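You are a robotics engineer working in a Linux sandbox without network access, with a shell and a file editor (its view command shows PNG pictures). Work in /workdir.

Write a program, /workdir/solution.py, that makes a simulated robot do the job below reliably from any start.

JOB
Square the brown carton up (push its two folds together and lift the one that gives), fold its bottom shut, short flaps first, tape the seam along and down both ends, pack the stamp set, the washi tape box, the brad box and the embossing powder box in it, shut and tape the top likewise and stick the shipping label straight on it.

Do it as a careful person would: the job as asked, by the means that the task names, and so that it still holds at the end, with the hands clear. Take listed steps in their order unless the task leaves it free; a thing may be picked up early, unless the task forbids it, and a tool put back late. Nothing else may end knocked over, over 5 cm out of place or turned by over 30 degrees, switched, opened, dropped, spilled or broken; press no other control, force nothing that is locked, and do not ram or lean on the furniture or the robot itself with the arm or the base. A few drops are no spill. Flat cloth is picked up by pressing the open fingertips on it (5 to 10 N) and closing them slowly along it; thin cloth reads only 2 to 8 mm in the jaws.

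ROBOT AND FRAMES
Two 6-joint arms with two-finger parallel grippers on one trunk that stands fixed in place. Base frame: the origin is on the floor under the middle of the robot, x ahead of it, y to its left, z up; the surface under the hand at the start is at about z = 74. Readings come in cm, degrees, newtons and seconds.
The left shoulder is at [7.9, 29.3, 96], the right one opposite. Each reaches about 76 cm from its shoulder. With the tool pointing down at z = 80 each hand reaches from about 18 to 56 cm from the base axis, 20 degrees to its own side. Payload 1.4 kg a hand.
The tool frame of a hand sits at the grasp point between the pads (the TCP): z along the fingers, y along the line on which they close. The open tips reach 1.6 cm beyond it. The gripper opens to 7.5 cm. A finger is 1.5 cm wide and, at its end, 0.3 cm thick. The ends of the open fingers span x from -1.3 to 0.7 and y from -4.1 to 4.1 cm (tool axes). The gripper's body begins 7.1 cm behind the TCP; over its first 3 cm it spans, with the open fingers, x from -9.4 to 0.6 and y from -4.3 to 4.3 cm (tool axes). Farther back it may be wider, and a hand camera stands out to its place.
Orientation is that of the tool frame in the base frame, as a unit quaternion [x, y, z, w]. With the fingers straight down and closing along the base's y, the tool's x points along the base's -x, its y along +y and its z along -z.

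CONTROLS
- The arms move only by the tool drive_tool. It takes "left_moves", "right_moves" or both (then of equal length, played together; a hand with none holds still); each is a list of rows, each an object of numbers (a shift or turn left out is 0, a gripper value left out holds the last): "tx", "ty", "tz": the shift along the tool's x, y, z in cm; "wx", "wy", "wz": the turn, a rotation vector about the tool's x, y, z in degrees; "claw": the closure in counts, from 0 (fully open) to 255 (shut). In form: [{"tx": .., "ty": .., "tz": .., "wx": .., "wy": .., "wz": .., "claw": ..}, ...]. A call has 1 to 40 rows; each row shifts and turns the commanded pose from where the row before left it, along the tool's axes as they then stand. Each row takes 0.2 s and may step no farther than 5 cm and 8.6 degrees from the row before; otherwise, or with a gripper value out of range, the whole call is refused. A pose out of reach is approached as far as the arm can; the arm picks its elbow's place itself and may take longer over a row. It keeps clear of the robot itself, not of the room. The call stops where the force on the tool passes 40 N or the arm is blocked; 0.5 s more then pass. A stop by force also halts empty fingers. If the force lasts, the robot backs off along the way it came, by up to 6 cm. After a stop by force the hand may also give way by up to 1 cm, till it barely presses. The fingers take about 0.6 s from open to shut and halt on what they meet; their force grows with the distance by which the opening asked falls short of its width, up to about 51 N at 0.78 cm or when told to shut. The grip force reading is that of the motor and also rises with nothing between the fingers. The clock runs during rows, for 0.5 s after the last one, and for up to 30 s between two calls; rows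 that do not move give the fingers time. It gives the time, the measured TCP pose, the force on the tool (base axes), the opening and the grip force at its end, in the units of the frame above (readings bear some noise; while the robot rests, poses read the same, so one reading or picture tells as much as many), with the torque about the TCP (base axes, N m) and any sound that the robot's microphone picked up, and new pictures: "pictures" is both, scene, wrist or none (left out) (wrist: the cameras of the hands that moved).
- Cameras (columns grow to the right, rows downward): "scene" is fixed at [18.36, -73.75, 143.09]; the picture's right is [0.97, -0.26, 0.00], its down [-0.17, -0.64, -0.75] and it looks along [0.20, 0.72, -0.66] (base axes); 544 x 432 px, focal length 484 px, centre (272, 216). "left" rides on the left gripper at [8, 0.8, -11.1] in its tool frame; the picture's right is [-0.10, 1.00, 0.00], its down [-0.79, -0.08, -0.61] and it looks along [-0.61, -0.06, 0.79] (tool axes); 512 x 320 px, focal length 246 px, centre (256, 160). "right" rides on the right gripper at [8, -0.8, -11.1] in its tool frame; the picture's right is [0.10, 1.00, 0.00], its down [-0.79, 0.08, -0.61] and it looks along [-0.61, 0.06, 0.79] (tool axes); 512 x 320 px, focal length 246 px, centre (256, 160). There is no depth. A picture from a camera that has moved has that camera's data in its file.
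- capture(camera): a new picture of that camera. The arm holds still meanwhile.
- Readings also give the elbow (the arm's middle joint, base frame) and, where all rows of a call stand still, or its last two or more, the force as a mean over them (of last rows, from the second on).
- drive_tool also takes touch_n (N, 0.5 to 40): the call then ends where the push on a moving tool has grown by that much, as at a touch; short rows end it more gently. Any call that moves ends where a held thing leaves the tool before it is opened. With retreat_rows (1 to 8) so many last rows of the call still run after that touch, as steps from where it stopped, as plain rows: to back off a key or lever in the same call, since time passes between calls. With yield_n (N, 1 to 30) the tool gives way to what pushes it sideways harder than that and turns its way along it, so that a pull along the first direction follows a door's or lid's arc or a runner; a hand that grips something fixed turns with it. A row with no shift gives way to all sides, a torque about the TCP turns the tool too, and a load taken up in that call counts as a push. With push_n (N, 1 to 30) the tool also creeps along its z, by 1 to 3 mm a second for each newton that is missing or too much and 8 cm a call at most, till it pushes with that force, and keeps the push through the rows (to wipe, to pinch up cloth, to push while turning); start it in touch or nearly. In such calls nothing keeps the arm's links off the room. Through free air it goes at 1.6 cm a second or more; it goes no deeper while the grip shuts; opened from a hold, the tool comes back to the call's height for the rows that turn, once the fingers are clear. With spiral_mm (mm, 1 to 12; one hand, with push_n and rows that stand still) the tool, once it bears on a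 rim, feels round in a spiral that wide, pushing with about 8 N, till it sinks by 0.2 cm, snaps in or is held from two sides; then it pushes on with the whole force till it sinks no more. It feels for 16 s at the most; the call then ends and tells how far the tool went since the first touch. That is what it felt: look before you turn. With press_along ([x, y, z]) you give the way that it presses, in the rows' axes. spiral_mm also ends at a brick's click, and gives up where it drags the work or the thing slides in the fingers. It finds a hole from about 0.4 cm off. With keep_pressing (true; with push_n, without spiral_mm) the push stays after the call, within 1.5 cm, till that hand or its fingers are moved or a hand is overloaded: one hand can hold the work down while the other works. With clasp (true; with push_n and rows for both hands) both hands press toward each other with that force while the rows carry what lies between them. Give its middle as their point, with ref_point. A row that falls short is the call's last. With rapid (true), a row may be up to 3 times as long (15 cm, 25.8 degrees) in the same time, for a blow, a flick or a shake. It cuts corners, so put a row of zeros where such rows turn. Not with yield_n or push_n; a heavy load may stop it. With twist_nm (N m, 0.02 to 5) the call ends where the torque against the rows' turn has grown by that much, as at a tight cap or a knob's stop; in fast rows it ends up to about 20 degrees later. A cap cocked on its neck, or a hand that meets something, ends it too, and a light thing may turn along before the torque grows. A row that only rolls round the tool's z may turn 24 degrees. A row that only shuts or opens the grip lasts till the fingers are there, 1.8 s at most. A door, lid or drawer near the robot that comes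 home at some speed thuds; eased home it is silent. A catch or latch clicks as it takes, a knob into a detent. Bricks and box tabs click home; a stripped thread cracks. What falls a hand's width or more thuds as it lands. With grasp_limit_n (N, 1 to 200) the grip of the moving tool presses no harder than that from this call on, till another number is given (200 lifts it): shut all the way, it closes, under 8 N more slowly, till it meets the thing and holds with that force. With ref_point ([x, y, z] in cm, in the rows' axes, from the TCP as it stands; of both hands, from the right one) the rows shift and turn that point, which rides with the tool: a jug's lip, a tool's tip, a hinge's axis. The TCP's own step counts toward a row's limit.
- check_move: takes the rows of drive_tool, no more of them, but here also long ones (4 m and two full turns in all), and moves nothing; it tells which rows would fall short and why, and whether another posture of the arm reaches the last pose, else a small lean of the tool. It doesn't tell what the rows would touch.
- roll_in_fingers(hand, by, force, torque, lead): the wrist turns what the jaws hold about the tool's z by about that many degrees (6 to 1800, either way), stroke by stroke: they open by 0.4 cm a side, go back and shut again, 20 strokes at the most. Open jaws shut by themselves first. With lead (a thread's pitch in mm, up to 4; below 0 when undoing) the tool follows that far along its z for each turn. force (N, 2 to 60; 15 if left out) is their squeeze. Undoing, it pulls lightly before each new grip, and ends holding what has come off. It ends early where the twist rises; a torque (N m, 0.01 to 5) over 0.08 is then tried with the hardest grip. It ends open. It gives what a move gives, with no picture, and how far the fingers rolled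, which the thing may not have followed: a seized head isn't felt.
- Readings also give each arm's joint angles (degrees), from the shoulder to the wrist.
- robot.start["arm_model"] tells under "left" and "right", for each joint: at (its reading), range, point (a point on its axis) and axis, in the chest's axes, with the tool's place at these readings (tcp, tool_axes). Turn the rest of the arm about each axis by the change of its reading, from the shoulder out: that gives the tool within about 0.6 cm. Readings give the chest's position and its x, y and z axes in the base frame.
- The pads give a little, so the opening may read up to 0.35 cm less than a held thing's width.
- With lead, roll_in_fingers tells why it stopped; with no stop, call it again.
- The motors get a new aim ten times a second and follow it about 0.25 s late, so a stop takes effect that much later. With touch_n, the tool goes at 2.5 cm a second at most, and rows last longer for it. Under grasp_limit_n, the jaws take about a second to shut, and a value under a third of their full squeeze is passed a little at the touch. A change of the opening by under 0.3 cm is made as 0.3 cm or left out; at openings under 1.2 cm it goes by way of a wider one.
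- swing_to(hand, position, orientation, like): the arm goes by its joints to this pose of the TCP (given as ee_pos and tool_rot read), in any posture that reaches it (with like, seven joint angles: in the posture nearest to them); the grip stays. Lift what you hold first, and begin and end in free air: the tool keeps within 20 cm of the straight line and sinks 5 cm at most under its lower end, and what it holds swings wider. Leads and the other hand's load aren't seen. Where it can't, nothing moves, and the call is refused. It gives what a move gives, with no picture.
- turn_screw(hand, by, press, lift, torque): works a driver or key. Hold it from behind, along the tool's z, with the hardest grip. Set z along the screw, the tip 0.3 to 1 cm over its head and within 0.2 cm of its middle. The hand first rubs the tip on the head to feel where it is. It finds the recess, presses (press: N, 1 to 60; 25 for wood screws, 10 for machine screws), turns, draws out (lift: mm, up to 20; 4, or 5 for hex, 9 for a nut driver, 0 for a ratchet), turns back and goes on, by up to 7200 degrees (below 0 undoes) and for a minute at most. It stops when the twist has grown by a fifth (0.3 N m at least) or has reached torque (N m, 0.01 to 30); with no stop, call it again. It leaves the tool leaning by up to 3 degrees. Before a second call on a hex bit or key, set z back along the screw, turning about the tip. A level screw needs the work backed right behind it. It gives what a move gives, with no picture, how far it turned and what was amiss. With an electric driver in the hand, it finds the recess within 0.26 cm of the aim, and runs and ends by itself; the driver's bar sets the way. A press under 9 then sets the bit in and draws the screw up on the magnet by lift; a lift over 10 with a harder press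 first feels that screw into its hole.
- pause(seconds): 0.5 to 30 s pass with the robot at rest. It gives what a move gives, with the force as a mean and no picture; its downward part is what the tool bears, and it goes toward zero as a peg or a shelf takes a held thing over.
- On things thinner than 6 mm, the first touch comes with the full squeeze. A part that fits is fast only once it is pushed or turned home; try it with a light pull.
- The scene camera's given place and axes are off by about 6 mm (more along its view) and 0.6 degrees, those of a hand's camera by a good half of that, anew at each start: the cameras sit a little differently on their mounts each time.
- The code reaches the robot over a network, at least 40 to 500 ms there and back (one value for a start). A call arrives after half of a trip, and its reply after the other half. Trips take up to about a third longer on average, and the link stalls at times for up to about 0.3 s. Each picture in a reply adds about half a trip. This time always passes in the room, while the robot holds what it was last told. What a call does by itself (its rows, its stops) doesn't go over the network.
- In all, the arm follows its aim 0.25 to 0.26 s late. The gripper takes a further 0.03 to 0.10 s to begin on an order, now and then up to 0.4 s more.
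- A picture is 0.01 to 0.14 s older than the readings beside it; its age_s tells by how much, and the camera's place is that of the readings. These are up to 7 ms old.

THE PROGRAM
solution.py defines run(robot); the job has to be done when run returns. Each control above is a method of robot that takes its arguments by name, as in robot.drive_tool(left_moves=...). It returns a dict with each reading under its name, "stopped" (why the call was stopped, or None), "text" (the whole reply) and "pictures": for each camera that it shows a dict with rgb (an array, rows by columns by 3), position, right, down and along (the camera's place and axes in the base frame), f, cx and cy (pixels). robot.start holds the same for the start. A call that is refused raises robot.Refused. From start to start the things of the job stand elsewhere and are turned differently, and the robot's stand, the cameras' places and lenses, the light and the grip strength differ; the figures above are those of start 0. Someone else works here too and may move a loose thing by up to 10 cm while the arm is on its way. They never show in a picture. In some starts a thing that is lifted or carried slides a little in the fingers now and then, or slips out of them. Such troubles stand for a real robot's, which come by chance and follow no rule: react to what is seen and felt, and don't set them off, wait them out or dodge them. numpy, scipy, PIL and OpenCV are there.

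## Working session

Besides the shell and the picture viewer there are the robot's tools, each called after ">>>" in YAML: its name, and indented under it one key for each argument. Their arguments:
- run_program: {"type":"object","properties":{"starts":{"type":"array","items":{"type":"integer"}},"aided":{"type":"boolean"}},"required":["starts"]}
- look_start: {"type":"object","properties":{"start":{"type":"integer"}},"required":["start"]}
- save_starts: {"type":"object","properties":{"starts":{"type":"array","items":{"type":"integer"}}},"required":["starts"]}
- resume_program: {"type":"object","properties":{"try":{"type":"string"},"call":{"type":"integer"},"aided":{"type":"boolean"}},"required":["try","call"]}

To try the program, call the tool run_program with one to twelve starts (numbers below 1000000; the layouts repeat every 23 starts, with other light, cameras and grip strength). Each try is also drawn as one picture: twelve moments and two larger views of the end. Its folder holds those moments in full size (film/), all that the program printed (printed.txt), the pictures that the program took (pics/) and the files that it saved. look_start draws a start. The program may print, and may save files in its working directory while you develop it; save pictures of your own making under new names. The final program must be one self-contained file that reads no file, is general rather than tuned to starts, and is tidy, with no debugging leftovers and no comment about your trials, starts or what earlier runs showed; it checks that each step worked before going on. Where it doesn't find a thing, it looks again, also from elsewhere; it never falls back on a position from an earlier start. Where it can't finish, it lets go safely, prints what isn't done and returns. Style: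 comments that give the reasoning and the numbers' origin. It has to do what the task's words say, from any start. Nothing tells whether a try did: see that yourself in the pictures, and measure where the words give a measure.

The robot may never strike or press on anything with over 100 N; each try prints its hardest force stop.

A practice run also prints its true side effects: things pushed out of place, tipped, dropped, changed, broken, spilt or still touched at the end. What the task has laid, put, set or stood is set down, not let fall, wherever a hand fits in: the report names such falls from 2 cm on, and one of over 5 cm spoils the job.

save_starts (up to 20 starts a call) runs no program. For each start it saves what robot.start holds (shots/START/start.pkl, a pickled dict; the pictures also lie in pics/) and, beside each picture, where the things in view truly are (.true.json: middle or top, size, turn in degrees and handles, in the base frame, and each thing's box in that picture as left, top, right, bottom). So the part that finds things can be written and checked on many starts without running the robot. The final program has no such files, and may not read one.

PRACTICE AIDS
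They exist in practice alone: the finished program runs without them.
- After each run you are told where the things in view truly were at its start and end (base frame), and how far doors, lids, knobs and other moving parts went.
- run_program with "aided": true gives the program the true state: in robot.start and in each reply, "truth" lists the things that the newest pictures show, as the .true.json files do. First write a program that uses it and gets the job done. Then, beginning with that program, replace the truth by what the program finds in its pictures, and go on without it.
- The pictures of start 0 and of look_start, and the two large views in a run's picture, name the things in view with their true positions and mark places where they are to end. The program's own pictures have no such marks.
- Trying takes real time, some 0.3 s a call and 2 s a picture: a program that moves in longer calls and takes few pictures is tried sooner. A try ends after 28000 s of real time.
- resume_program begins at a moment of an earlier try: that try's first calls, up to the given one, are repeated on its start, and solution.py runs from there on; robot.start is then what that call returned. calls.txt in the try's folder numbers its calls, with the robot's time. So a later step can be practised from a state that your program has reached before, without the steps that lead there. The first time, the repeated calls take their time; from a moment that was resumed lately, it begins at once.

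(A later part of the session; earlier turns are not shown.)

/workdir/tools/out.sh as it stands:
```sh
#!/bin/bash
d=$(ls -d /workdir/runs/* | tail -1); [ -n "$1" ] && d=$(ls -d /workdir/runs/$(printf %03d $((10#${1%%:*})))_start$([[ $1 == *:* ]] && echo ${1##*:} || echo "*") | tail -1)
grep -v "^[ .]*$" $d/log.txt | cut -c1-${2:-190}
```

>>> run_program:
  starts: [9,10,11,12,16,17,18,19]
  aided: true

```text
start 9: the program ran to its end; ended at 2150 s after 1028 calls; force stops 1, the hardest at 40 N; side effects: order brads is still touched; picture: runs/111_start9/film.png
truly, at the start (base frame, cm): brown carton middle [52.9, -17.0, 74.2], turned -89.0 degrees; stamp set middle [37.0, -3.0, 75.5], turned 129.0 degrees; brown carton inside top [48.7, -17.1, 81.3], turned -89.0 degrees; washi tape box middle [41.7, 8.1, 75.9], turned 13.0 degrees; brad box middle [51.3, 1.0, 75.2], turned -9.0 degrees; embossing powder box middle [53.3, 9.1, 75.7], turned -30.0 degrees; shipping label middle [66.5, 7.7, 81.5], turned -89.0 degrees; brown carton left bottom flap middle [44.9, -14.2, 74.8], turned to 0.0 degrees (shut 90.0, open 0.0); brown carton front bottom flap middle [44.6, -17.2, 74.2], turned to 0.0 degrees (shut 90.0, open 0.0); brown carton back bottom flap middle [44.9, -31.2, 75.1], turned to 0.0 degrees (shut 90.0, open 0.0); brown carton left wall middle [52.9, -14.0, 74.8], turned to 2.0 degrees (shut 90.0, open 0.0); brown carton right bottom flap middle [45.4, -34.2, 74.4], turned to -0.0 degrees (shut 90.0, open 0.0); brown carton back wall middle [53.3, -31.0, 75.1], turned to 178.0 degrees (shut 90.0, open 0.0); brown carton right wall middle [53.4, -34.0, 74.4], turned to 2.0 degrees (shut 90.0, open 0.0); brown carton left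 top flap middle [60.8, -13.8, 74.8], turned to 0.0 degrees (shut 90.0, open 0.0); brown carton front top flap middle [61.3, -16.8, 74.2], turned to 0.0 degrees (shut 90.0, open 0.0)
truly, at the end (base frame, cm): brown carton middle [29.3, -30.9, 79.0], turned -76.0 degrees; stamp set middle [42.2, -34.3, 76.2], turned 104.0 degrees; brown carton inside top [36.3, -29.1, 83.2], turned -76.0 degrees; washi tape box middle [34.1, -29.2, 76.5], turned -86.0 degrees; brad box middle [38.1, -33.7, 92.7], turned -77.0 degrees; embossing powder box middle [53.3, 9.1, 75.7], turned -30.0 degrees; shipping label middle [66.5, 7.7, 81.5], turned -89.0 degrees; brown carton back bottom flap middle [43.5, -28.0, 87.4], turned to -1.4 degrees (shut 90.0, open 0.0); brown carton front bottom flap middle [29.3, -30.9, 87.4], turned to -0.7 degrees (shut 90.0, open 0.0); brown carton right bottom flap middle [39.1, -40.9, 86.6], turned to -26.1 degrees (shut 90.0, open 0.0); brown carton left bottom flap middle [33.7, -18.1, 86.7], turned to -23.8 degrees (shut 90.0, open 0.0); brown carton right wall middle [38.8, -39.3, 79.0], turned to 87.3 degrees (shut 90.0, open 0.0); brown carton back wall middle [43.4, -28.0, 79.0], turned to 92.7 degrees (shut 90.0, open 0.0); brown carton right top flap middle [38.1, -35.8, 74.5], turned to 89.7 degrees (shut 90.0, open 0.0); brown carton left wall middle [34.0, -19.6, 79.0], turned to 87.3 degrees (shut 90.0, open 0.0); brown carton back top flap middle [40.0, -28.9, 74.2], turned to 90.0 degrees (shut 90.0, open 0.0)
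truly, parts that move: brown carton left bottom flap turns from 90 (shut) to 0 (open) degrees: 0 at the start, -52.6 to 3 on the way, -23.8 at the end; brown carton front bottom flap turns from 90 (shut) to 0 (open) degrees: 0 at the start, -0.7 to 2 on the way, -0.7 at the end; brown carton back bottom flap turns from 90 (shut) to 0 (open) degrees: 0 at the start, -3.4 to 1.7 on the way, -1.4 at the end; brown carton left wall turns from 90 (shut) to 0 (open) degrees: 2 at the start, 2 to 135 on the way, 87.3 at the end; brown carton right bottom flap turns from 90 (shut) to 0 (open) degrees: -0 at the start, -56.8 to 2.3 on the way, -26.1 at the end; brown carton back wall turns from 90 (shut) to 0 (open) degrees: 178 at the start, 45 to 178 on the way, 92.7 at the end; brown carton right wall turns from 90 (shut) to 0 (open) degrees: 2 at the start, 2 to 135 on the way, 87.3 at the end; brown carton left top flap turns from 90 (shut) to 0 (open) degrees: 0 at the start, 0 to 156.3 on the way, 89.7 at the end
recover in up # 211
recover in shut1 # 332
recover in brad # 751
recover in brad # 807
recover in brad # 855
recover in brad # 899
recover in brad # 973
FAILED 11 "the %s does not go down" % thing.name)
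<run_path>.Trouble: the brad box does not go down

start 10: the program ran to its end; ended at 1919 s after 894 calls; force stops 0; side effects: none; picture: runs/111_start10/film.png
truly, at the start (base frame, cm): brown carton middle [47.1, -4.6, 74.2], turned -81.0 degrees; stamp set middle [41.1, 11.3, 75.5], turned 160.0 degrees; brown carton inside top [43.0, -5.2, 81.3], turned -81.0 degrees; washi tape box middle [36.1, 21.1, 75.9], turned 12.0 degrees; brad box middle [51.4, 12.6, 75.2], turned 61.0 degrees; embossing powder box middle [55.5, 21.7, 75.7], turned -23.0 degrees; shipping label middle [65.6, 17.2, 81.5], turned -92.0 degrees; brown carton front bottom flap middle [38.8, -5.9, 74.2], turned to 0.0 degrees (shut 90.0, open 0.0); brown carton left bottom flap middle [38.8, -2.8, 74.8], turned to 0.0 degrees (shut 90.0, open 0.0); brown carton back bottom flap middle [40.9, -19.7, 75.1], turned to 0.0 degrees (shut 90.0, open 0.0); brown carton left wall middle [46.7, -1.6, 74.8], turned to 2.0 degrees (shut 90.0, open 0.0); brown carton right bottom flap middle [41.8, -22.6, 74.4], turned to -0.0 degrees (shut 90.0, open 0.0); brown carton back wall middle [49.2, -18.4, 75.1], turned to 178.0 degrees (shut 90.0, open 0.0); brown carton right wall middle [49.7, -21.4, 74.4], turned to 2.0 degrees (shut 90.0, open 0.0); brown carton left top flap middle [54.6, -0.4, 74.8], turned to 0.0 degrees (shut 90.0, open 0.0); brown carton front top flap middle [55.4, -3.3, 74.2], turned to 0.0 degrees (shut 90.0, open 0.0)
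truly, at the end (base frame, cm): brown carton middle [47.4, -17.7, 79.0], turned -55.0 degrees; shipping label middle [42.0, -23.2, 84.0], turned -146.0 degrees; folded purple t-shirt middle [38.5, -71.9, 77.0], turned -89.0 degrees; folded purple t-shirt middle [39.2, -71.3, 75.0], turned -91.0 degrees; brown carton back wall middle [35.8, -26.1, 79.0], turned to 91.1 degrees (shut 90.0, open 0.0); brown carton back top flap middle [38.7, -24.1, 83.8], turned to 90.3 degrees (shut 90.0, open 0.0); brown carton right top flap middle [45.4, -27.3, 83.4], turned to 90.3 degrees (shut 90.0, open 0.0); red tape gun middle [47.6, -42.2, 76.9], turned 10.0 degrees
truly, parts that move: brown carton front bottom flap turns from 90 (shut) to 0 (open) degrees: 0 at the start, -1.6 to 90.7 on the way, 90 at the end; brown carton left bottom flap turns from 90 (shut) to 0 (open) degrees: 0 at the start, 0 to 157.9 on the way, 89.7 at the end; brown carton back bottom flap turns from 90 (shut) to 0 (open) degrees: 0 at the start, -2.9 to 90.8 on the way, 90 at the end; brown carton left wall turns from 90 (shut) to 0 (open) degrees: 2 at the start, 2 to 135 on the way, 88.9 at the end; brown carton right bottom flap turns from 90 (shut) to 0 (open) degrees: -0 at the start, -0 to 162.3 on the way, 89.7 at the end; brown carton back wall turns from 90 (shut) to 0 (open) degrees: 178 at the start, 45 to 178 on the way, 91.1 at the end; brown carton right wall turns from 90 (shut) to 0 (open) degrees: 2 at the start, 2 to 135 on the way, 88.9 at the end; brown carton left top flap turns from 90 (shut) to 0 (open) degrees: 0 at the start, -52.3 to 152.3 on the way, 92.2 at the end

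start 11: the program ran to its end; ended at 2420 s after 1371 calls; force stops 0; side effects: none; picture: runs/111_start11/film.png
truly, at the start (base frame, cm): brown carton middle [40.1, -17.9, 74.2], turned -75.0 degrees; stamp set middle [38.0, 6.0, 75.5], turned -77.0 degrees; brown carton inside top [36.0, -18.9, 81.3], turned -75.0 degrees; washi tape box middle [52.3, -1.2, 75.9], turned 67.0 degrees; brad box middle [63.7, -11.9, 75.2], turned 159.0 degrees; embossing powder box middle [47.1, 7.6, 75.7], turned -4.0 degrees; shipping label middle [62.2, 6.6, 81.5], turned -95.0 degrees; brown carton front bottom flap middle [31.9, -20.0, 74.2], turned to 0.0 degrees (shut 90.0, open 0.0); brown carton left bottom flap middle [31.6, -17.0, 74.8], turned to 0.0 degrees (shut 90.0, open 0.0); brown carton back bottom flap middle [35.5, -33.5, 75.1], turned to 0.0 degrees (shut 90.0, open 0.0); brown carton left wall middle [39.3, -15.0, 74.8], turned to 2.0 degrees (shut 90.0, open 0.0); brown carton back wall middle [43.6, -31.4, 75.1], turned to 178.0 degrees (shut 90.0, open 0.0); brown carton left top flap middle [47.0, -12.9, 74.8], turned to 0.0 degrees (shut 90.0, open 0.0); brown carton front top flap middle [48.2, -15.7, 74.2], turned to 0.0 degrees (shut 90.0, open 0.0); brown carton back top flap middle [51.7, -29.2, 75.1], turned to 0.0 degrees (shut 90.0, open 0.0); red tape gun middle [52.4, -51.9, 76.9], turned 10.0 degrees
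truly, at the end (base frame, cm): brown carton middle [49.6, -18.3, 79.0], turned -56.0 degrees; shipping label middle [43.6, -23.3, 84.0], turned -146.0 degrees; brown carton back top flap middle [40.9, -24.8, 83.8], turned to 90.2 degrees (shut 90.0, open 0.0); brown carton back wall middle [38.0, -26.8, 79.0], turned to 92.3 degrees (shut 90.0, open 0.0); brown carton right top flap middle [47.4, -28.1, 83.4], turned to 89.9 degrees (shut 90.0, open 0.0); brown carton left top flap middle [40.2, -17.0, 83.0], turned to 95.9 degrees (shut 90.0, open 0.0); brown carton front top flap middle [46.6, -20.3, 83.8], turned to 90.3 degrees (shut 90.0, open 0.0); brown carton right wall middle [49.5, -31.0, 79.0], turned to 87.7 degrees (shut 90.0, open 0.0); brown carton left wall middle [38.1, -14.1, 79.0], turned to 87.7 degrees (shut 90.0, open 0.0); red tape gun middle [52.3, -52.8, 76.9], turned 8.0 degrees
truly, parts that move: brown carton front bottom flap turns from 90 (shut) to 0 (open) degrees: 0 at the start, -1.7 to 90.5 on the way, 90 at the end; brown carton left bottom flap turns from 90 (shut) to 0 (open) degrees: 0 at the start, 0 to 157.2 on the way, 89.7 at the end; brown carton back bottom flap turns from 90 (shut) to 0 (open) degrees: 0 at the start, -2.2 to 90.5 on the way, 90 at the end; brown carton left wall turns from 90 (shut) to 0 (open) degrees: 2 at the start, 2 to 135 on the way, 87.7 at the end; brown carton back wall turns from 90 (shut) to 0 (open) degrees: 178 at the start, 45 to 178 on the way, 92.3 at the end; brown carton left top flap turns from 90 (shut) to 0 (open) degrees: 0 at the start, -55.4 to 158.2 on the way, 95.9 at the end; brown carton front top flap turns from 90 (shut) to 0 (open) degrees: 0 at the start, -5.2 to 90.3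 on the way, 90.3 at the end; brown carton back top flap turns from 90 (shut) to 0 (open) degrees: 0 at the start, -0.9 to 90.4 on the way, 90.2 at the end
recover in brad # 555
recover in brad # 725
recover in brad # 830
recover in shut2 # 1209

start 12: the program ran to its end; ended at 613 s after 291 calls; force stops 0; side effects: tape gun was pushed out of place; picture: runs/111_start12/film.png
truly, at the start (base frame, cm): stamp set middle [26.4, 1.6, 75.5], turned 79.0 degrees; brown carton inside top [37.5, -16.2, 81.3], turned -100.0 degrees; washi tape box middle [36.7, 8.0, 75.9], turned -7.0 degrees; brad box middle [33.9, -0.9, 75.2], turned 102.0 degrees; embossing powder box middle [45.9, 2.7, 75.7], turned -2.0 degrees; shipping label middle [56.2, 6.6, 81.5], turned -93.0 degrees; brown carton left bottom flap middle [34.4, -12.5, 74.8], turned to 0.0 degrees (shut 90.0, open 0.0); brown carton front bottom flap middle [33.4, -15.4, 74.2], turned to 0.0 degrees (shut 90.0, open 0.0); brown carton back bottom flap middle [30.9, -29.2, 75.1], turned to 0.0 degrees (shut 90.0, open 0.0); brown carton left wall middle [42.2, -14.0, 74.8], turned to 2.0 degrees (shut 90.0, open 0.0); brown carton right bottom flap middle [30.7, -32.2, 74.4], turned to -0.0 degrees (shut 90.0, open 0.0); brown carton back wall middle [39.1, -30.7, 75.1], turned to 178.0 degrees (shut 90.0, open 0.0); brown carton right wall middle [38.6, -33.7, 74.4], turned to 2.0 degrees (shut 90.0, open 0.0); brown carton left top flap middle [50.1, -15.4, 74.8], turned to 0.0 degrees (shut 90.0, open 0.0); brown carton front top flap middle [49.9, -18.5, 74.2], turned to 0.0 degrees (shut 90.0, open 0.0); brown carton back top flap middle [47.4, -32.2, 75.1], turned to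 0.0 degrees (shut 90.0, open 0.0)
truly, at the end (base frame, cm): brown carton middle [28.4, -25.6, 85.9], turned -5.0 degrees; stamp set middle [26.4, 1.6, 75.5], turned 79.0 degrees; brown carton inside top [29.1, -18.4, 90.1], turned -5.0 degrees; washi tape box middle [36.7, 8.0, 75.9], turned -7.0 degrees; brad box middle [39.8, -0.8, 75.2], turned 103.0 degrees; embossing powder box middle [45.9, 2.7, 75.7], turned -2.0 degrees; shipping label middle [56.2, 6.6, 81.5], turned -93.0 degrees; brown carton back bottom flap middle [36.1, -13.4, 94.3], turned to -1.5 degrees (shut 90.0, open 0.0); brown carton back wall middle [36.1, -13.5, 85.9], turned to 118.0 degrees (shut 90.0, open 0.0); brown carton back top flap middle [36.1, -13.5, 77.5], turned to -0.4 degrees (shut 90.0, open 0.0); brown carton left bottom flap middle [22.5, -18.7, 93.9], turned to 6.4 degrees (shut 90.0, open 0.0); label feeder middle [58.8, 6.5, 77.7], turned -93.0 degrees; brown carton right bottom flap middle [42.0, -20.3, 93.9], turned to 7.7 degrees (shut 90.0, open 0.0); brown carton left wall middle [22.1, -18.5, 85.9], turned to 62.0 degrees (shut 90.0, open 0.0); brown carton right wall middle [42.4, -20.6, 85.9], turned to 62.0 degrees (shut 90.0, open 0.0); brown carton left top flap middle [22.1, -18.5, 77.9], turned to 0.0 degrees (shut 90.0, open 0.0)
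truly, parts that move: brown carton left bottom flap turns from 90 (shut) to 0 (open) degrees: 0 at the start, 0 to 23.3 on the way, 6.4 at the end; brown carton front bottom flap turns from 90 (shut) to 0 (open) degrees: 0 at the start, -4.9 to 0.1 on the way, -1.5 at the end; brown carton back bottom flap turns from 90 (shut) to 0 (open) degrees: 0 at the start, -7.7 to 0 on the way, -1.5 at the end; brown carton left wall turns from 90 (shut) to 0 (open) degrees: 2 at the start, 2 to 135 on the way, 62 at the end; brown carton right bottom flap turns from 90 (shut) to 0 (open) degrees: -0 at the start, -0 to 30.2 on the way, 7.7 at the end; brown carton back wall turns from 90 (shut) to 0 (open) degrees: 178 at the start, 45 to 178 on the way, 118 at the end; brown carton right wall turns from 90 (shut) to 0 (open) degrees: 2 at the start, 2 to 135 on the way, 62 at the end; brown carton left top flap turns from 90 (shut) to 0 (open) degrees: 0 at the start, 0 to 0 on the way, 0 at the end
recover in shut1 # 179
recover in shut1 # 229
recover in shut1 # 247
recover in shut1 # 260
recover in shut1 # 282
FAILED 4 e("the %s is out of reach" % thing.name)
<run_path>.Trouble: the brad box is out of reach

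start 16: the program ran to its end; ended at 2396 s after 1096 calls; force stops 0; side effects: order box back top is still touched; order box front top is still touched; picture: runs/111_start16/film.png
truly, at the start (base frame, cm): brown carton middle [48.6, -15.3, 74.2], turned -118.0 degrees; stamp set middle [40.2, 1.9, 75.5], turned -114.0 degrees; brown carton inside top [44.8, -13.3, 81.3], turned -118.0 degrees; washi tape box middle [37.3, 11.6, 75.9], turned 2.0 degrees; brad box middle [53.1, 1.6, 75.2], turned -144.0 degrees; embossing powder box middle [52.2, 10.7, 75.7], turned -10.0 degrees; shipping label middle [64.6, 6.6, 81.5], turned -85.0 degrees; brown carton back bottom flap middle [34.6, -23.8, 75.1], turned to 0.0 degrees (shut 90.0, open 0.0); brown carton right bottom flap middle [33.6, -26.6, 74.4], turned to -0.0 degrees (shut 90.0, open 0.0); brown carton front bottom flap middle [41.1, -11.4, 74.2], turned to 0.0 degrees (shut 90.0, open 0.0); brown carton left bottom flap middle [42.9, -8.9, 74.8], turned to 0.0 degrees (shut 90.0, open 0.0); brown carton back wall middle [42.1, -27.7, 75.1], turned to 178.0 degrees (shut 90.0, open 0.0); brown carton right wall middle [40.6, -30.4, 74.4], turned to 2.0 degrees (shut 90.0, open 0.0); brown carton left wall middle [50.0, -12.6, 74.8], turned to 2.0 degrees (shut 90.0, open 0.0); brown carton back top flap middle [49.5, -31.6, 75.1], turned to 0.0 degrees (shut 90.0, open 0.0); brown carton right top flap middle [47.7, -34.1, 74.4], turned to -0.0 degrees (shut 90.0, open 0.0)
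truly, at the end (base frame, cm): brown carton middle [46.9, -12.6, 79.0], turned -75.0 degrees; stamp set middle [45.2, -19.1, 76.2], turned 100.0 degrees; embossing powder box middle [43.0, -11.9, 76.3], turned 102.0 degrees; shipping label middle [64.6, 6.6, 81.5], turned -85.0 degrees; brown carton back top flap middle [34.8, -16.2, 86.9], turned to 29.3 degrees (shut 90.0, open 0.0); brown carton front top flap middle [46.1, -12.8, 87.3], turned to 13.1 degrees (shut 90.0, open 0.0); brown carton back wall middle [33.1, -16.6, 79.0], turned to 91.4 degrees (shut 90.0, open 0.0); brown carton right top flap middle [41.6, -21.0, 83.6], turned to 86.2 degrees (shut 90.0, open 0.0); brown carton left top flap middle [38.3, -8.2, 83.9], turned to 82.0 degrees (shut 90.0, open 0.0); brown carton right wall middle [42.6, -24.4, 79.0], turned to 88.6 degrees (shut 90.0, open 0.0); brown carton left wall middle [37.3, -4.8, 79.0], turned to 88.6 degrees (shut 90.0, open 0.0); brown carton left bottom flap middle [38.3, -8.2, 74.5], turned to 89.7 degrees (shut 90.0, open 0.0); label feeder middle [67.2, 6.8, 77.7], turned -85.0 degrees; carton leaflet middle [76.0, -26.7, 87.3], turned -89.0 degrees; red tape gun middle [47.7, -57.9, 76.9], turned 20.0 degrees
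truly, parts that move: brown carton back bottom flap turns from 90 (shut) to 0 (open) degrees: 0 at the start, -3.8 to 90.6 on the way, 90 at the end; brown carton right bottom flap turns from 90 (shut) to 0 (open) degrees: -0 at the start, -0 to 162.4 on the way, 89.7 at the end; brown carton front bottom flap turns from 90 (shut) to 0 (open) degrees: 0 at the start, -2.8 to 90.5 on the way, 90 at the end; brown carton left bottom flap turns from 90 (shut) to 0 (open) degrees: 0 at the start, 0 to 157.7 on the way, 89.7 at the end; brown carton back wall turns from 90 (shut) to 0 (open) degrees: 178 at the start, 45 to 178 on the way, 91.4 at the end; brown carton right wall turns from 90 (shut) to 0 (open) degrees: 2 at the start, 2 to 135 on the way, 88.6 at the end; brown carton left wall turns from 90 (shut) to 0 (open) degrees: 2 at the start, 2 to 135 on the way, 88.6 at the end; brown carton back top flap turns from 90 (shut) to 0 (open) degrees: 0 at the start, -0.2 to 40.6 on the way, 29.3 at the end
recover in shut2 # 850
recover in shut2 # 871
recover in shut2 # 937
recover in shut2 # 983
recover in shut2 # 1029
FAILED 14 e 1752, in fold_pair
    raise Trouble("the flaps jam")
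<run_path>.Trouble: the flaps jam

start 17: the program ran to its end; ended at 2035 s after 1016 calls; force stops 0; side effects: none; picture: runs/111_start17/film.png
truly, at the start (base frame, cm): brown carton middle [46.3, -11.8, 74.2], turned -80.0 degrees; stamp set middle [45.2, 7.3, 75.5], turned -13.0 degrees; brown carton inside top [42.1, -12.5, 81.3], turned -80.0 degrees; washi tape box middle [43.8, 16.3, 75.9], turned -77.0 degrees; brad box middle [55.3, 4.6, 75.2], turned -163.0 degrees; embossing powder box middle [55.7, 14.3, 75.7], turned 144.0 degrees; shipping label middle [69.5, 12.0, 81.5], turned -87.0 degrees; brown carton front bottom flap middle [38.0, -13.1, 74.2], turned to 0.0 degrees (shut 90.0, open 0.0); brown carton left bottom flap middle [37.9, -10.1, 74.8], turned to 0.0 degrees (shut 90.0, open 0.0); brown carton back bottom flap middle [40.3, -26.9, 75.1], turned to 0.0 degrees (shut 90.0, open 0.0); brown carton left wall middle [45.8, -8.8, 74.8], turned to 2.0 degrees (shut 90.0, open 0.0); brown carton back wall middle [48.6, -25.6, 75.1], turned to 178.0 degrees (shut 90.0, open 0.0); brown carton left top flap middle [53.7, -7.5, 74.8], turned to 0.0 degrees (shut 90.0, open 0.0); brown carton front top flap middle [54.6, -10.4, 74.2], turned to 0.0 degrees (shut 90.0, open 0.0); brown carton back top flap middle [56.9, -24.2, 75.1], turned to 0.0 degrees (shut 90.0, open 0.0); red tape gun middle [52.4, -46.9, 76.9], turned 10.0 degrees
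truly, at the end (base frame, cm): brown carton middle [48.9, -17.7, 79.0], turned -56.0 degrees; shipping label middle [42.8, -22.5, 84.0], turned -146.0 degrees
truly, parts that move: brown carton front bottom flap turns from 90 (shut) to 0 (open) degrees: 0 at the start, -2.5 to 90.5 on the way, 90 at the end; brown carton left bottom flap turns from 90 (shut) to 0 (open) degrees: 0 at the start, 0 to 156.9 on the way, 89.7 at the end; brown carton back bottom flap turns from 90 (shut) to 0 (open) degrees: 0 at the start, -3.4 to 90.5 on the way, 90 at the end; brown carton left wall turns from 90 (shut) to 0 (open) degrees: 2 at the start, 2 to 135 on the way, 88.9 at the end; brown carton back wall turns from 90 (shut) to 0 (open) degrees: 178 at the start, 45 to 178 on the way, 91.1 at the end; brown carton left top flap turns from 90 (shut) to 0 (open) degrees: 0 at the start, -54 to 137.2 on the way, 89.9 at the end; brown carton front top flap turns from 90 (shut) to 0 (open) degrees: 0 at the start, -3.5 to 90.3 on the way, 90.3 at the end; brown carton back top flap turns from 90 (shut) to 0 (open) degrees: 0 at the start, -1.5 to 90.3 on the way, 90.2 at the end
recover in washi # 486
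recover in shut2 # 759
recover in shut2 # 803

start 18: the program ran to its end; ended at 779 s after 373 calls; force stops 0; side effects: tape gun was pushed out of place; picture: runs/111_start18/film.png
truly, at the start (base frame, cm): brown carton middle [45.9, -21.1, 74.2], turned -88.0 degrees; stamp set middle [46.3, -2.9, 75.5], turned 147.0 degrees; brown carton inside top [41.7, -21.3, 81.3], turned -88.0 degrees; washi tape box middle [36.0, 5.7, 75.9], turned -8.0 degrees; brad box middle [61.8, -15.3, 75.2], turned 123.0 degrees; embossing powder box middle [34.8, -2.5, 75.7], turned 18.0 degrees; shipping label middle [63.9, 2.0, 81.5], turned -90.0 degrees; brown carton front bottom flap middle [37.6, -21.4, 74.2], turned to 0.0 degrees (shut 90.0, open 0.0); brown carton left bottom flap middle [37.8, -18.4, 74.8], turned to 0.0 degrees (shut 90.0, open 0.0); brown carton back bottom flap middle [38.1, -35.4, 75.1], turned to 0.0 degrees (shut 90.0, open 0.0); brown carton left wall middle [45.8, -18.1, 74.8], turned to 2.0 degrees (shut 90.0, open 0.0); brown carton back wall middle [46.5, -35.1, 75.1], turned to 178.0 degrees (shut 90.0, open 0.0); brown carton left top flap middle [53.8, -17.8, 74.8], turned to 0.0 degrees (shut 90.0, open 0.0); brown carton front top flap middle [54.3, -20.8, 74.2], turned to 0.0 degrees (shut 90.0, open 0.0); brown carton back top flap middle [54.9, -34.7, 75.1], turned to 0.0 degrees (shut 90.0, open 0.0); red tape gun middle [47.4, -56.8, 76.9], turned 10.0 degrees
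truly, at the end (base frame, cm): brown carton middle [26.4, -21.6, 85.9], turned -38.0 degrees; stamp set middle [46.3, -2.9, 75.5], turned 147.0 degrees; brown carton inside top [30.8, -16.0, 90.1], turned -38.0 degrees; washi tape box middle [36.0, 5.7, 75.9], turned -8.0 degrees; brad box middle [61.8, -15.3, 75.2], turned 123.0 degrees; embossing powder box middle [34.8, -2.5, 75.7], turned 18.0 degrees; shipping label middle [63.9, 2.0, 81.5], turned -90.0 degrees; brown carton front bottom flap middle [26.3, -21.7, 94.3], turned to -1.5 degrees (shut 90.0, open 0.0); brown carton left bottom flap middle [25.2, -12.7, 93.9], turned to 6.6 degrees (shut 90.0, open 0.0); brown carton back bottom flap middle [39.5, -15.7, 94.3], turned to -1.7 degrees (shut 90.0, open 0.0); brown carton left wall middle [25.0, -12.4, 85.9], turned to 61.1 degrees (shut 90.0, open 0.0); brown carton right bottom flap middle [40.7, -24.6, 93.9], turned to 8.5 degrees (shut 90.0, open 0.0); brown carton back wall middle [39.5, -15.8, 85.9], turned to 118.9 degrees (shut 90.0, open 0.0); brown carton right wall middle [40.9, -25.1, 85.9], turned to 61.1 degrees (shut 90.0, open 0.0); brown carton left top flap middle [25.0, -12.4, 77.9], turned to 0.0 degrees (shut 90.0, open 0.0); brown carton front top flap middle [26.4, -21.6, 77.5], turned to -0.5 degrees (shut 90.0, open 0.0)
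truly, parts that move: brown carton front bottom flap turns from 90 (shut) to 0 (open) degrees: 0 at the start, -5.2 to 0 on the way, -1.5 at the end; brown carton left bottom flap turns from 90 (shut) to 0 (open) degrees: 0 at the start, 0 to 22.9 on the way, 6.6 at the end; brown carton back bottom flap turns from 90 (shut) to 0 (open) degrees: 0 at the start, -9.1 to 0 on the way, -1.7 at the end; brown carton left wall turns from 90 (shut) to 0 (open) degrees: 2 at the start, 2 to 135 on the way, 61.1 at the end; brown carton back wall turns from 90 (shut) to 0 (open) degrees: 178 at the start, 45 to 178 on the way, 118.9 at the end; brown carton left top flap turns from 90 (shut) to 0 (open) degrees: 0 at the start, 0 to 0 on the way, 0 at the end; brown carton front top flap turns from 90 (shut) to 0 (open) degrees: 0 at the start, -1.4 to 0.4 on the way, -0.5 at the end; brown carton back top flap turns from 90 (shut) to 0 (open) degrees: 0 at the start, -0.8 to 1.1 on the way, -0.3 at the end
recover in shut1 # 159
recover in shut1 # 201
recover in shut1 # 270
recover in shut1 # 297
recover in shut1 # 303
FAILED 4 ("a short flap has not been folded")
<run_path>.Trouble: a short flap has not been folded

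start 19: the program ran to its end; ended at 2199 s after 1153 calls; force stops 0; side effects: none; picture: runs/111_start19/film.png
truly, at the start (base frame, cm): stamp set middle [41.1, 0.3, 75.5], turned -62.0 degrees; brown carton inside top [38.3, -15.8, 81.3], turned -90.0 degrees; washi tape box middle [35.0, 10.3, 75.9], turned 0.0 degrees; brad box middle [51.6, 3.4, 75.2], turned 120.0 degrees; embossing powder box middle [59.3, -6.8, 75.7], turned 103.0 degrees; shipping label middle [61.0, 6.2, 81.5], turned -90.0 degrees; brown carton back bottom flap middle [34.1, -29.7, 75.1], turned to 0.0 degrees (shut 90.0, open 0.0); brown carton front bottom flap middle [34.1, -15.8, 74.2], turned to 0.0 degrees (shut 90.0, open 0.0); brown carton left bottom flap middle [34.5, -12.7, 74.8], turned to 0.0 degrees (shut 90.0, open 0.0); brown carton right bottom flap middle [34.5, -32.8, 74.4], turned to -0.0 degrees (shut 90.0, open 0.0); brown carton back wall middle [42.5, -29.7, 75.1], turned to 178.0 degrees (shut 90.0, open 0.0); brown carton left wall middle [42.5, -12.7, 74.8], turned to 2.0 degrees (shut 90.0, open 0.0); brown carton right wall middle [42.5, -32.8, 74.4], turned to 2.0 degrees (shut 90.0, open 0.0); brown carton back top flap middle [50.9, -29.7, 75.1], turned to 0.0 degrees (shut 90.0, open 0.0); brown carton front top flap middle [50.9, -15.8, 74.2], turned to 0.0 degrees (shut 90.0, open 0.0); brown carton left top flap middle [50.5, -12.7, 74.8], turned to 0.0 degrees (shut 90.0, open 0.0)
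truly, at the end (base frame, cm): shipping label middle [61.0, 6.2, 81.5], turned -90.0 degrees; brown carton back wall middle [37.7, -27.3, 79.0], turned to 92.4 degrees (shut 90.0, open 0.0)
truly, parts that move: brown carton back bottom flap turns from 90 (shut) to 0 (open) degrees: 0 at the start, -2.4 to 90.6 on the way, 90 at the end; brown carton front bottom flap turns from 90 (shut) to 0 (open) degrees: 0 at the start, -2.8 to 90.5 on the way, 90 at the end; brown carton left bottom flap turns from 90 (shut) to 0 (open) degrees: 0 at the start, 0 to 158 on the way, 89.7 at the end; brown carton right bottom flap turns from 90 (shut) to 0 (open) degrees: -0 at the start, -0 to 163.9 on the way, 89.7 at the end; brown carton back wall turns from 90 (shut) to 0 (open) degrees: 178 at the start, 45 to 178 on the way, 92.4 at the end; brown carton left wall turns from 90 (shut) to 0 (open) degrees: 2 at the start, 2 to 135 on the way, 87.6 at the end; brown carton right wall turns from 90 (shut) to 0 (open) degrees: 2 at the start, 2 to 135 on the way, 87.6 at the end; brown carton back top flap turns from 90 (shut) to 0 (open) degrees: 0 at the start, 0 to 90.4 on the way, 90.2 at the end
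recover in taped1 # 372
recover in taped1 # 452
recover in taped1 # 458
recover in embos # 747
recover in taped2 # 1030
recover in taped2 # 1080
recover in taped2 # 1113
recover in taped2 # 1150
FAILED 15                   ^^^^^^^^^^^^^^^^^^^^^^^^^^^^^^^^^^^^^^^
RuntimeError: too many failures
```

```bash
cd /workdir; for s in 12 18; do echo == $s; tools/out.sh 111:$s 150 | awk '/MARK square/{f=1} f' | grep -v "^  File\|^    " | sed 's/ t:.*//; s/\.0\b//g' | head -48; done
```

```text
== 12
   real 94 s cpu 23 MARK square 105 t 208.5
#105 bring -1.3 C(42,-18,-5 s92) 2.7 
#110 check C(41.7,-18.1,-10.1 s92) 0.29 1 
#112 clamp 20.1 ((38 15) (38 15)) [-0 -0.4 0.4] [-0.3 0.2 -0.2] 
#113 carried true(42.3,-17.9,82.2,-5.3) s88 b:0/-0/0/0
#114 carried true(42.3,-17.9,81.5,-5.1) s89 b:0/-0/0/0
#121 watch C(41.8,-18,-5.3 s89) 0.45 [0 0 0 0] true(42.3,-17.9,81.4,-5.1) s89 b:0/-0/0/0
#121 followed washi [36.3 8.2 -3.4] 
#126 check C(42.1,-18,-4.2 s89) 0.34 1 
#129 clamp 20.3 ((38 45) (38 65)) [-0.1 -0.3 0.4] [-0.2 0.1 -0.2] 
#130 carried true(33,-16.9,88.1,-3.4) s87 b:0/-0/0/0
#131 carried true(41.7,-17.8,85.9,-2.5) s87 b:0/-0/0/0
#138 watch C(41.2,-18,-1.9 s86) 0.5 [0 0 0 0] true(41.8,-17.8,85.9,-2.5) s87 b:0/-0/0/0
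   real 112 s cpu 29 MARK up 138 t 292.5
#138 flaps [-3 -3 0 0] true(41.8,-17.8,85.9,-2.5) s87 b:0/-0/0/0
#138 bring -40.9 C(40,-16,15 s86) 2.7 
#143 check C(41.1,-18.3,-2.3 s86) 0.4 1 
#145 clamp 20.3 ((38 15) (38 15)) [-0.1 -0.1 0.3] [-0.2 0.3 -0.2] 
#146 carried true(40.7,-15.8,86.8,14.8) s88 b:0/-0/0/0
#147 carried true(40.6,-15.8,85.9,14.2) s89 b:0/-0/0/0
#154 watch C(39.9,-15.8,14.7 s89) 0.48 [0 0 0 0] true(40.6,-15.8,85.9,14.2) s89 b:0/-0/0/0
#154 flaps [-3 0 0 0] true(40.6,-15.8,85.9,14.2) s89 b:0/-0/0/0
#154 ways ([-39.9 -9.6 -3.5] [19.9 -9.9 1.7]) -2.8 2.8 
#159 check C(40.1,-16.3,14.6 s89) 0.41 1 
#163 pair right 4.8 4.8 C(39.9,-15.8,14.7 s89) [-0 0.1 -0.3] 
#164 pair right 13.6 4.8 C(39.9,-15.8,14.7 s89) [0.2 -0.2 -0.2] 
#165 pair right 17.2 4.8 C(39.9,-15.8,14.7 s89) [0.2 -0.7 -0] 
#166 pair right 20.8 4.7 C(39.9,-15.8,14.7 s89) [0.3 -0.7 -0.1] 
#167 pair right 23.8 4.6 C(39.9,-15.8,14.7 s89) [0.2 -0.7 -0.1] 
#168 pair right 29.5 4.5 C(39.9,-15.8,14.7 s89) [0.3 -0.6 -0.2] 
#169 pair right 35.8 4.4 C(39.9,-15.8,14.7 s89) [0.2 -0.6 -0.2] 
#171 pair left 3 5.2 C(39.9,-15.8,14.7 s89) [0 0 0.1] 
#172 pair left 10.7 5 C(39.9,-15.8,14.7 s89) [0 0.3 -0.1] 
#173 pair left 14.9 4.4 C(39.9,-15.8,14.7 s89) [0.1 0.7 -0.5] 
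#174 pair left 18.5 4.1 C(39.9,-15.8,14.7 s89) [0.1 0.9 -0.7] 
#175 pair left 20.8 3.9 C(39.9,-15.8,14.7 s89) [0.1 1 -0.7] 
#176 pair left 22.4 3.7 C(39.9,-15.8,14.7 s89) [0.1 1.1 -0.9] 
#177 pair left 27.3 3.5 C(39.9,-15.8,14.7 s89) [0.1 1.1 -1.1] 
#178 pair left 31.1 3 C(39.9,-15.8,14.7 s89) [0.1 1.3 -1.4] 
#179 pair left 31.4 2.8 C(39.9,-15.9,14.7 s89) [0.1 1.6 -1.4] 
Trying again: the flaps jam
#190 watch C(38.2,-16.5,26.3 s73) 0.4 [0 0 0 0] true(38.8,-16.2,85.9,25.9) s73 b:10/12/-2/-2
#190 flaps [-3 9 0 12] true(38.8,-16.2,85.9,25.9) s73 b:10/12/-2/-2
#190 flaps [-3 9 0 12] true(38.8,-16.2,85.9,25.9) s73 b:10/12/-2/-2
#190 ways ([-39.9 -9.6 -3.5] [12 -10 1]) -2.8 2.4 
#194 check C(38.3,-16.6,25.8 s73) 0.43 1 
#197 pair right 24.5 4.9 C(38.2,-16.5,26.3 s73) [-0.1 -0.1 -0.2] 
#198 pair right 30.4 4.7 C(38.3,-16.5,26.3 s73) [0.1 -0.6 -0] 
== 18
   real 107 s cpu 25 MARK square 101 t 211.5
#106 check C(45.6,-22.4,2.3 s92) 0.32 0.97 
#109 clamp 20.4 ((38 55) (24 65)) [-0.1 -0.1 0.2] [-0.5 0.2 -0.5] 
#110 carried true(36.5,-22.4,88,5.3) s86 b:1/-0/0/-1
#111 carried true(46,-21.9,85.9,6.5) s86 b:1/-0/0/-1
#118 watch C(45.8,-21.6,6.4 s84) 0.43 [0 0 0 0] true(46,-21.9,85.9,6.5) s86 b:1/-0/0/-1
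   real 66 s cpu 16 MARK up 118 t 261.3
#118 flaps [-3 3 0 0] true(46,-21.9,85.9,6.5) s86 b:1/-0/0/-1
#118 bring -34.1 C(40,-18,15 s84) 3.1 
#123 check C(45.8,-22,6.7 s84) 0.38 0.99 
#127 clamp 20.3 ((38 15) (38 15)) [-0 -0.2 0.2] [-0.2 0.3 -0.2] 
#128 carried true(40.1,-18.1,86.6,16) s86 b:1/-0/0/-1
#129 carried true(40.1,-18.1,86,16.3) s86 b:1/-0/0/-1
#136 watch C(39.6,-18.1,15.6 s87) 0.42 [0 0 0 0] true(40.1,-18.1,85.9,15.9) s86 b:1/-0/0/-1
#136 flaps [-3 0 3 0] true(40.1,-18.1,85.9,15.9) s86 b:1/-0/0/-1
#136 ways ([-39.9 -9.6 -3.5] [12 -10 1]) -2.8 2.7 
#141 check C(39.9,-18,16.1 s87) 0.39 0.99 
#143 pair right 5.1 5.1 C(39.6,-18.1,15.6 s87) [0 0.2 -0] 
#144 pair right 13.1 5 C(39.6,-18.1,15.6 s87) [0.2 -0.3 0] 
#145 pair right 15.9 5 C(39.6,-18.1,15.6 s87) [0.3 -0.7 0.2] 
#146 pair right 19.9 5 C(39.6,-18.1,15.6 s87) [0.3 -0.6 0.2] 
#147 pair right 23 5 C(39.6,-18.1,15.6 s87) [0.3 -0.6 0.3] 
#148 pair right 29.2 4.9 C(39.6,-18.1,15.6 s87) [0.3 -0.4 0.2] 
#149 pair right 35.8 4.9 C(39.6,-18.1,15.6 s87) [0.3 -0.3 0.2] 
#151 pair left 3.1 5 C(39.6,-18.1,15.6 s87) [0.1 0 -0.1] 
#152 pair left 11.8 4.9 C(39.6,-18.1,15.6 s87) [0.1 0.3 -0.1] 
#153 pair left 14 4.2 C(39.6,-18.1,15.6 s87) [0.2 0.9 -0.6] 
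#154 pair left 17.8 4.2 C(39.6,-18.1,15.6 s87) [0.1 0.8 -0.6] 
#155 pair left 22 4.1 C(39.6,-18.1,15.6 s87) [0.1 0.9 -0.7] 
#156 pair left 25.1 3.2 C(39.6,-18.1,15.6 s87) [0.2 1.2 -1.3] 
#157 pair left 26 3.3 C(39.6,-18.1,15.6 s87) [0.2 1.4 -1.2] 
#158 pair left 26.5 3.3 C(39.6,-18.1,15.6 s87) [0.2 1.4 -1.1] 
#159 pair left 26.5 3.2 C(39.6,-18.1,15.6 s87) [0.2 1.5 -1.2] 
Trying again: the flaps jam
#169 watch C(38.5,-18.5,22.5 s79) 0.37 [0 0 0 0] true(39,-18.4,85.9,22.9) s78 b:10/14/-1/-2
#169 flaps [-6 9 0 15] true(39,-18.4,85.9,22.9) s78 b:10/14/-1/-2
#169 flaps [-6 9 0 15] true(39,-18.4,85.9,22.9) s78 b:10/14/-1/-2
#169 ways ([-39.9 -9.6 -3.5] [12 -10 1]) -2.8 2.4 
#174 check C(38.9,-18.8,22.2 s79) 0.39 0.98 
#179 pair right 26.1 5 C(38.5,-18.5,22.5 s79) [0.1 -0.4 0.1] 
#180 pair right 31.7 5 C(38.6,-18.6,22.5 s79) [0.2 -0.4 0.3] 
#181 pair right 32.6 5 C(38.6,-18.6,22.5 s79) [0.2 -0.7 0.6] 
#182 pair right 34.9 4.9 C(38.6,-18.6,22.5 s79) [0.2 -0.7 0.5] 
#184 pair left 18.3 4.5 C(38.6,-18.6,22.5 s79) [0.2 0.3 -0.6] 
#185 pair left 25.8 4 C(38.6,-18.6,22.5 s79) [0.3 0.7 -0.8] 
#186 pair left 27.7 3.9 C(38.6,-18.6,22.5 s79) [0.1 1 -0.6] 
#187 pair left 28.6 3.8 C(38.6,-18.7,22.5 s79) [0.1 1.2 -0.6] 
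#188 pair left 30.2 3.5 C(38.6,-18.7,22.5 s79) [0.1 1.2 -0.8] 
```

```bash
cd /workdir && for s in 10 9 17 19; do echo == $s; tools/out.sh 111:$s 150 | awk '/MARK up/{f=1} /MARK shut1/{f=0} f' | grep " pair \|ways\|flaps\|Trying" | sed 's/ t:.*//; s/\.0\b//g; s/ C([^)]*)//; s/ pair//; s/#[0-9]* //; s/right/R/; s/left/L/' | awk '/ways/{n++} n<2' | tr '\n' '|' | cut -c1-1300; echo; done; cat exp/e3.py
```

```text
== 10
flaps [-3 -3 0 0] true(47.1,-5.8,85.9,9.3) s90 b:0/-0/0/0|flaps [-3 0 0 0] true(39.4,-13.8,85.9,14.8) s91 b:0/-0/0/0|ways ([-39.9 -9.6 -3.5] [19.9 -9.9 1.7]) -2.8 2.9 |R 3.6 4.9 [0 0 -0.2] |R 11.6 4.8 [0.1 -0.4 -0.2] |R 14 4.8 [0.1 -0.8 -0] |R 18.6 4.8 [0.1 -0.6 -0] |R 23.2 4.7 [0.1 -0.6 -0] |R 30.1 4.7 [0.1 -0.4 -0.1] |R 40 4.6 [0.1 -0.2 -0.2] |L 2.7 5.1 [0.3 0.1 -0.1] |L 11.2 4.8 [0.3 0.4 -0.2] |L 14.1 4.2 [0.3 0.8 -0.7] |L 17.3 4 [0.2 0.9 -0.8] |L 22 4.1 [0.2 0.9 -0.7] |L 27.1 4.1 [0.2 0.8 -0.6] |L 34 4 [0.2 0.8 -0.6] |L 42.2 3.9 [0.2 0.8 -0.6] |L 52.2 3.8 [0.1 0.8 -0.6] |R 36.3 4.6 [0.2 -0.8 -0.1] |R 42.7 4.6 [0.2 -0.5 0] |R 48.2 4.5 [0.2 -0.5 0.1] |R 52.2 4.5 [0.2 -0.6 0.3] |R 55.6 4.5 [0.2 -0.5 0.4] |R 59.2 4.5 [0.2 -0.4 0.4] |R 64.9 4.5 [0.2 -0.3 0.3] |R 72.8 4.4 [0.2 -0.2 0.1] |L 52.3 5.2 [0.1 0.1 0.3] |L 59.1 5.1 [0.1 -0.1 0.5] |L 64.1 5.1 [0 -0.2 0.7] |L 68.7 5.1 [0.1 -0.2 0.7] |L 100.3 4.6 [-0.1 0.5 -0.9] |R 93.2 4.7 [0.1 -0.4 -0.4] |L 100.3 4.6 [-0.1 0.5 -0.9] |R 93.2 4.7 [0.1 -0.4 -0.4] |flaps [-3 60 0 54] true(39.2,-13.7,85.9,16.2) s87 b:58/53/-2/-2|flaps [-6 96 0 99] true(38.8,-13.6,85.9,19.5) s89 b:96/99/-1/-1|

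== 9
flaps [0 0 3 0] true(43.2,-20.2,85.9,8.8) s88 b:1/0/2/0|flaps [0 0 3 0] true(43.2,-20.2,85.9,8.8) s88 b:1/0/2/0|ways ([-39.9 -9.6 -3.5] [12 -10 1]) -2.8 3.3 |R 3 4.9 [-0.2 -0 -0.2] |R 8.7 4.9 [-0.1 -0.5 -0.2] |R 11.1 4.8 [-0.1 -0.8 -0.1] |R 13.4 4.8 [-0 -0.8 -0.1] |R 17.4 4.8 [-0 -0.7 -0.1] |R 21.7 4.8 [-0 -0.7 -0] |R 28.4 4.7 [-0 -0.4 -0] |R 36.5 4.6 [-0 -0.3 -0.1] |L 5 5.1 [0.3 -0.1 -0] |L 13.9 4.9 [0.3 0.3 -0.2] |L 17.5 4.3 [0.3 0.8 -0.5] |L 20.7 3.9 [0.4 1 -0.8] |L 22.6 3.7 [0.3 1.1 -0.8] |L 24.7 3.2 [0.3 1.3 -1.3] |L 25 3.3 [0.3 1.4 -1.1] |L 27.6 3.2 [0.3 1.3 -1.2] |L 30 3.2 [0.4 1.4 -1.1] |Trying again: the flaps jam|flaps [-3 12 0 18] true(44.1,-20.1,85.9,2) s81 b:1/0/1/0|flaps [-3 12 0 18] true(43.3,-18.2,85.9,14) s85 b:1/0/1/0|

== 17
flaps [-3 0 0 -3] true(46.9,-12.2,85.9,9) s89 b:0/-0/0/0|flaps [-3 0 0 0] true(41,-14.2,85.9,16.3) s88 b:0/-0/0/0|ways ([-39.9 -9.6 -3.5] [12 -10 1]) -2.8 3.2 |R 3.6 4.9 [-0.2 0 -0.2] |R 12 4.9 [0 -0.3 -0.1] |R 15.6 4.9 [0 -0.7 0] |R 21.1 4.8 [0.1 -0.6 0] |R 25.6 4.7 [0.1 -0.6 0] |R 30.8 4.8 [0 -0.5 0.1] |R 39 4.7 [0 -0.3 0] |L 2.4 4.9 [0.1 0.1 -0.2] |L 10.8 4.8 [0 0.3 -0.2] |L 15.8 4.3 [0.2 0.7 -0.5] |L 17.7 3.9 [0.3 1 -0.8] |L 19.6 3.8 [0.3 1.1 -0.9] |L 23 3.8 [0.3 1 -0.8] |L 30.4 3.9 [0.2 0.8 -0.8] |L 37.3 3.8 [0.2 0.8 -0.7] |L 46.3 3.9 [0.1 0.8 -0.6] |L 55.8 3.8 [0.1 0.9 -0.5] |R 35.2 4.7 [0.1 -0.7 0] |R 39.2 4.7 [0 -0.6 0.2] |R 45.3 4.7 [0.1 -0.4 0.2] |R 50.5 4.7 [0.1 -0.3 0.3] |R 56.5 4.7 [0.1 -0.3 0.3] |R 60.4 4.7 [0.1 -0.3 0.5] |R 65.6 4.7 [0.1 -0.1 0.4] |R 70.2 4.7 [0 -0.1 0.5] |L 56.4 5.3 [-0.2 0 0.3] |L 63.3 5.3 [-0.1 -0.3 0.6] |L 67.9 5.3 [-0.1 -0.4 0.8] |L 70.1 5.4 [-0 -0.5 1] |L 99.6 4.6 [-0.2 0.5 -0.9] |R 90.8 4.9 [-0.1 -0.2 -0.1] |L 99.6 4.6 [-0.2 0.5 -0.9] |R 90.8 4.9 [-0.1 -0.2 -0.1] |flaps [-3 54 0 39] true(41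,-14.2,85.9,17.4) s87 b:55/48/-2/-2|flaps [-3 96 -3 93] true(40.7,-13.8,85.9,18.9) s89 b:95/95/-1/-1|

== 19
flaps [-3 -3 3 0] true(42.2,-16.4,85.9,-2.5) s87 b:0/0/0/0|flaps [-3 -3 3 3] true(40.4,-16.1,85.9,14.2) s91 b:0/0/0/0|ways ([-39.9 -9.6 -3.5] [19.9 -9.9 1.7]) -2.8 2.6 |R 7.1 4.9 [-0 -0.2 -0.2] |R 13.4 4.9 [-0 -0.5 -0.1] |R 16.2 4.8 [0.1 -0.7 0] |R 18.1 4.8 [0.1 -0.8 0] |R 19.8 4.7 [0.1 -0.9 0] |R 23.2 4.7 [0.1 -0.7 0] |R 28.7 4.7 [0.2 -0.5 -0] |R 35.2 4.6 [0.1 -0.5 -0] |L 1.5 5.2 [0 -0.1 0.1] |L 10.7 5.1 [0 0.2 0.1] |L 14.7 4.2 [0.1 0.8 -0.6] |L 18.7 4.1 [0 0.9 -0.7] |L 19.5 3.9 [-0 1.1 -0.7] |L 22.5 3.9 [-0 1 -0.7] |L 27.1 3.9 [-0.1 0.9 -0.7] |L 35 3.8 [-0 0.8 -0.8] |L 46.3 3.8 [-0.1 0.7 -0.8] |L 57.1 3.8 [0 0.7 -0.6] |R 29.6 4.7 [0.1 -0.9 0] |R 31.7 4.7 [0.1 -0.7 0.2] |R 37.8 4.6 [0.1 -0.5 0.1] |R 42.2 4.6 [0.1 -0.5 0.2] |R 47.8 4.6 [0.1 -0.4 0.2] |R 53.2 4.6 [0.1 -0.4 0.3] |R 57.3 4.5 [0.1 -0.4 0.4] |R 61.1 4.5 [0.1 -0.4 0.4] |R 66.6 4.6 [0.1 -0.2 0.4] |L 57.9 5.2 [-0.2 0.1 0.2] |L 62.4 5.2 [-0.2 -0.2 0.7] |L 64 5.2 [-0.2 -0.2 1] |L 67.7 5.1 [-0.2 -0.3 0.8] |L 68.1 5.2 [-0.2 -0.3 1] |L 95.9 4.8 [-0.3 0.3 -0.6] |R 90.6 4.7 [0 -0.4 -0.1] |L 95.9 4.8 [-0.3 0.3 -0.6] |R 90.6 4.7 [0 -0.4 -0.1] |flaps [-6 54 0 54] true(40.2,-16.1,85.9,16.8) s87 b:52/50/-2/-2|flaps [-6 96 0 102] true(39.7,-16.4,85.9,20.1) s88 b:96/100/-1/-1|

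QUIET=('pair',); ROLLS=('scene',); FAILS=0
def main(b):
    steps(b,'taped2')
```

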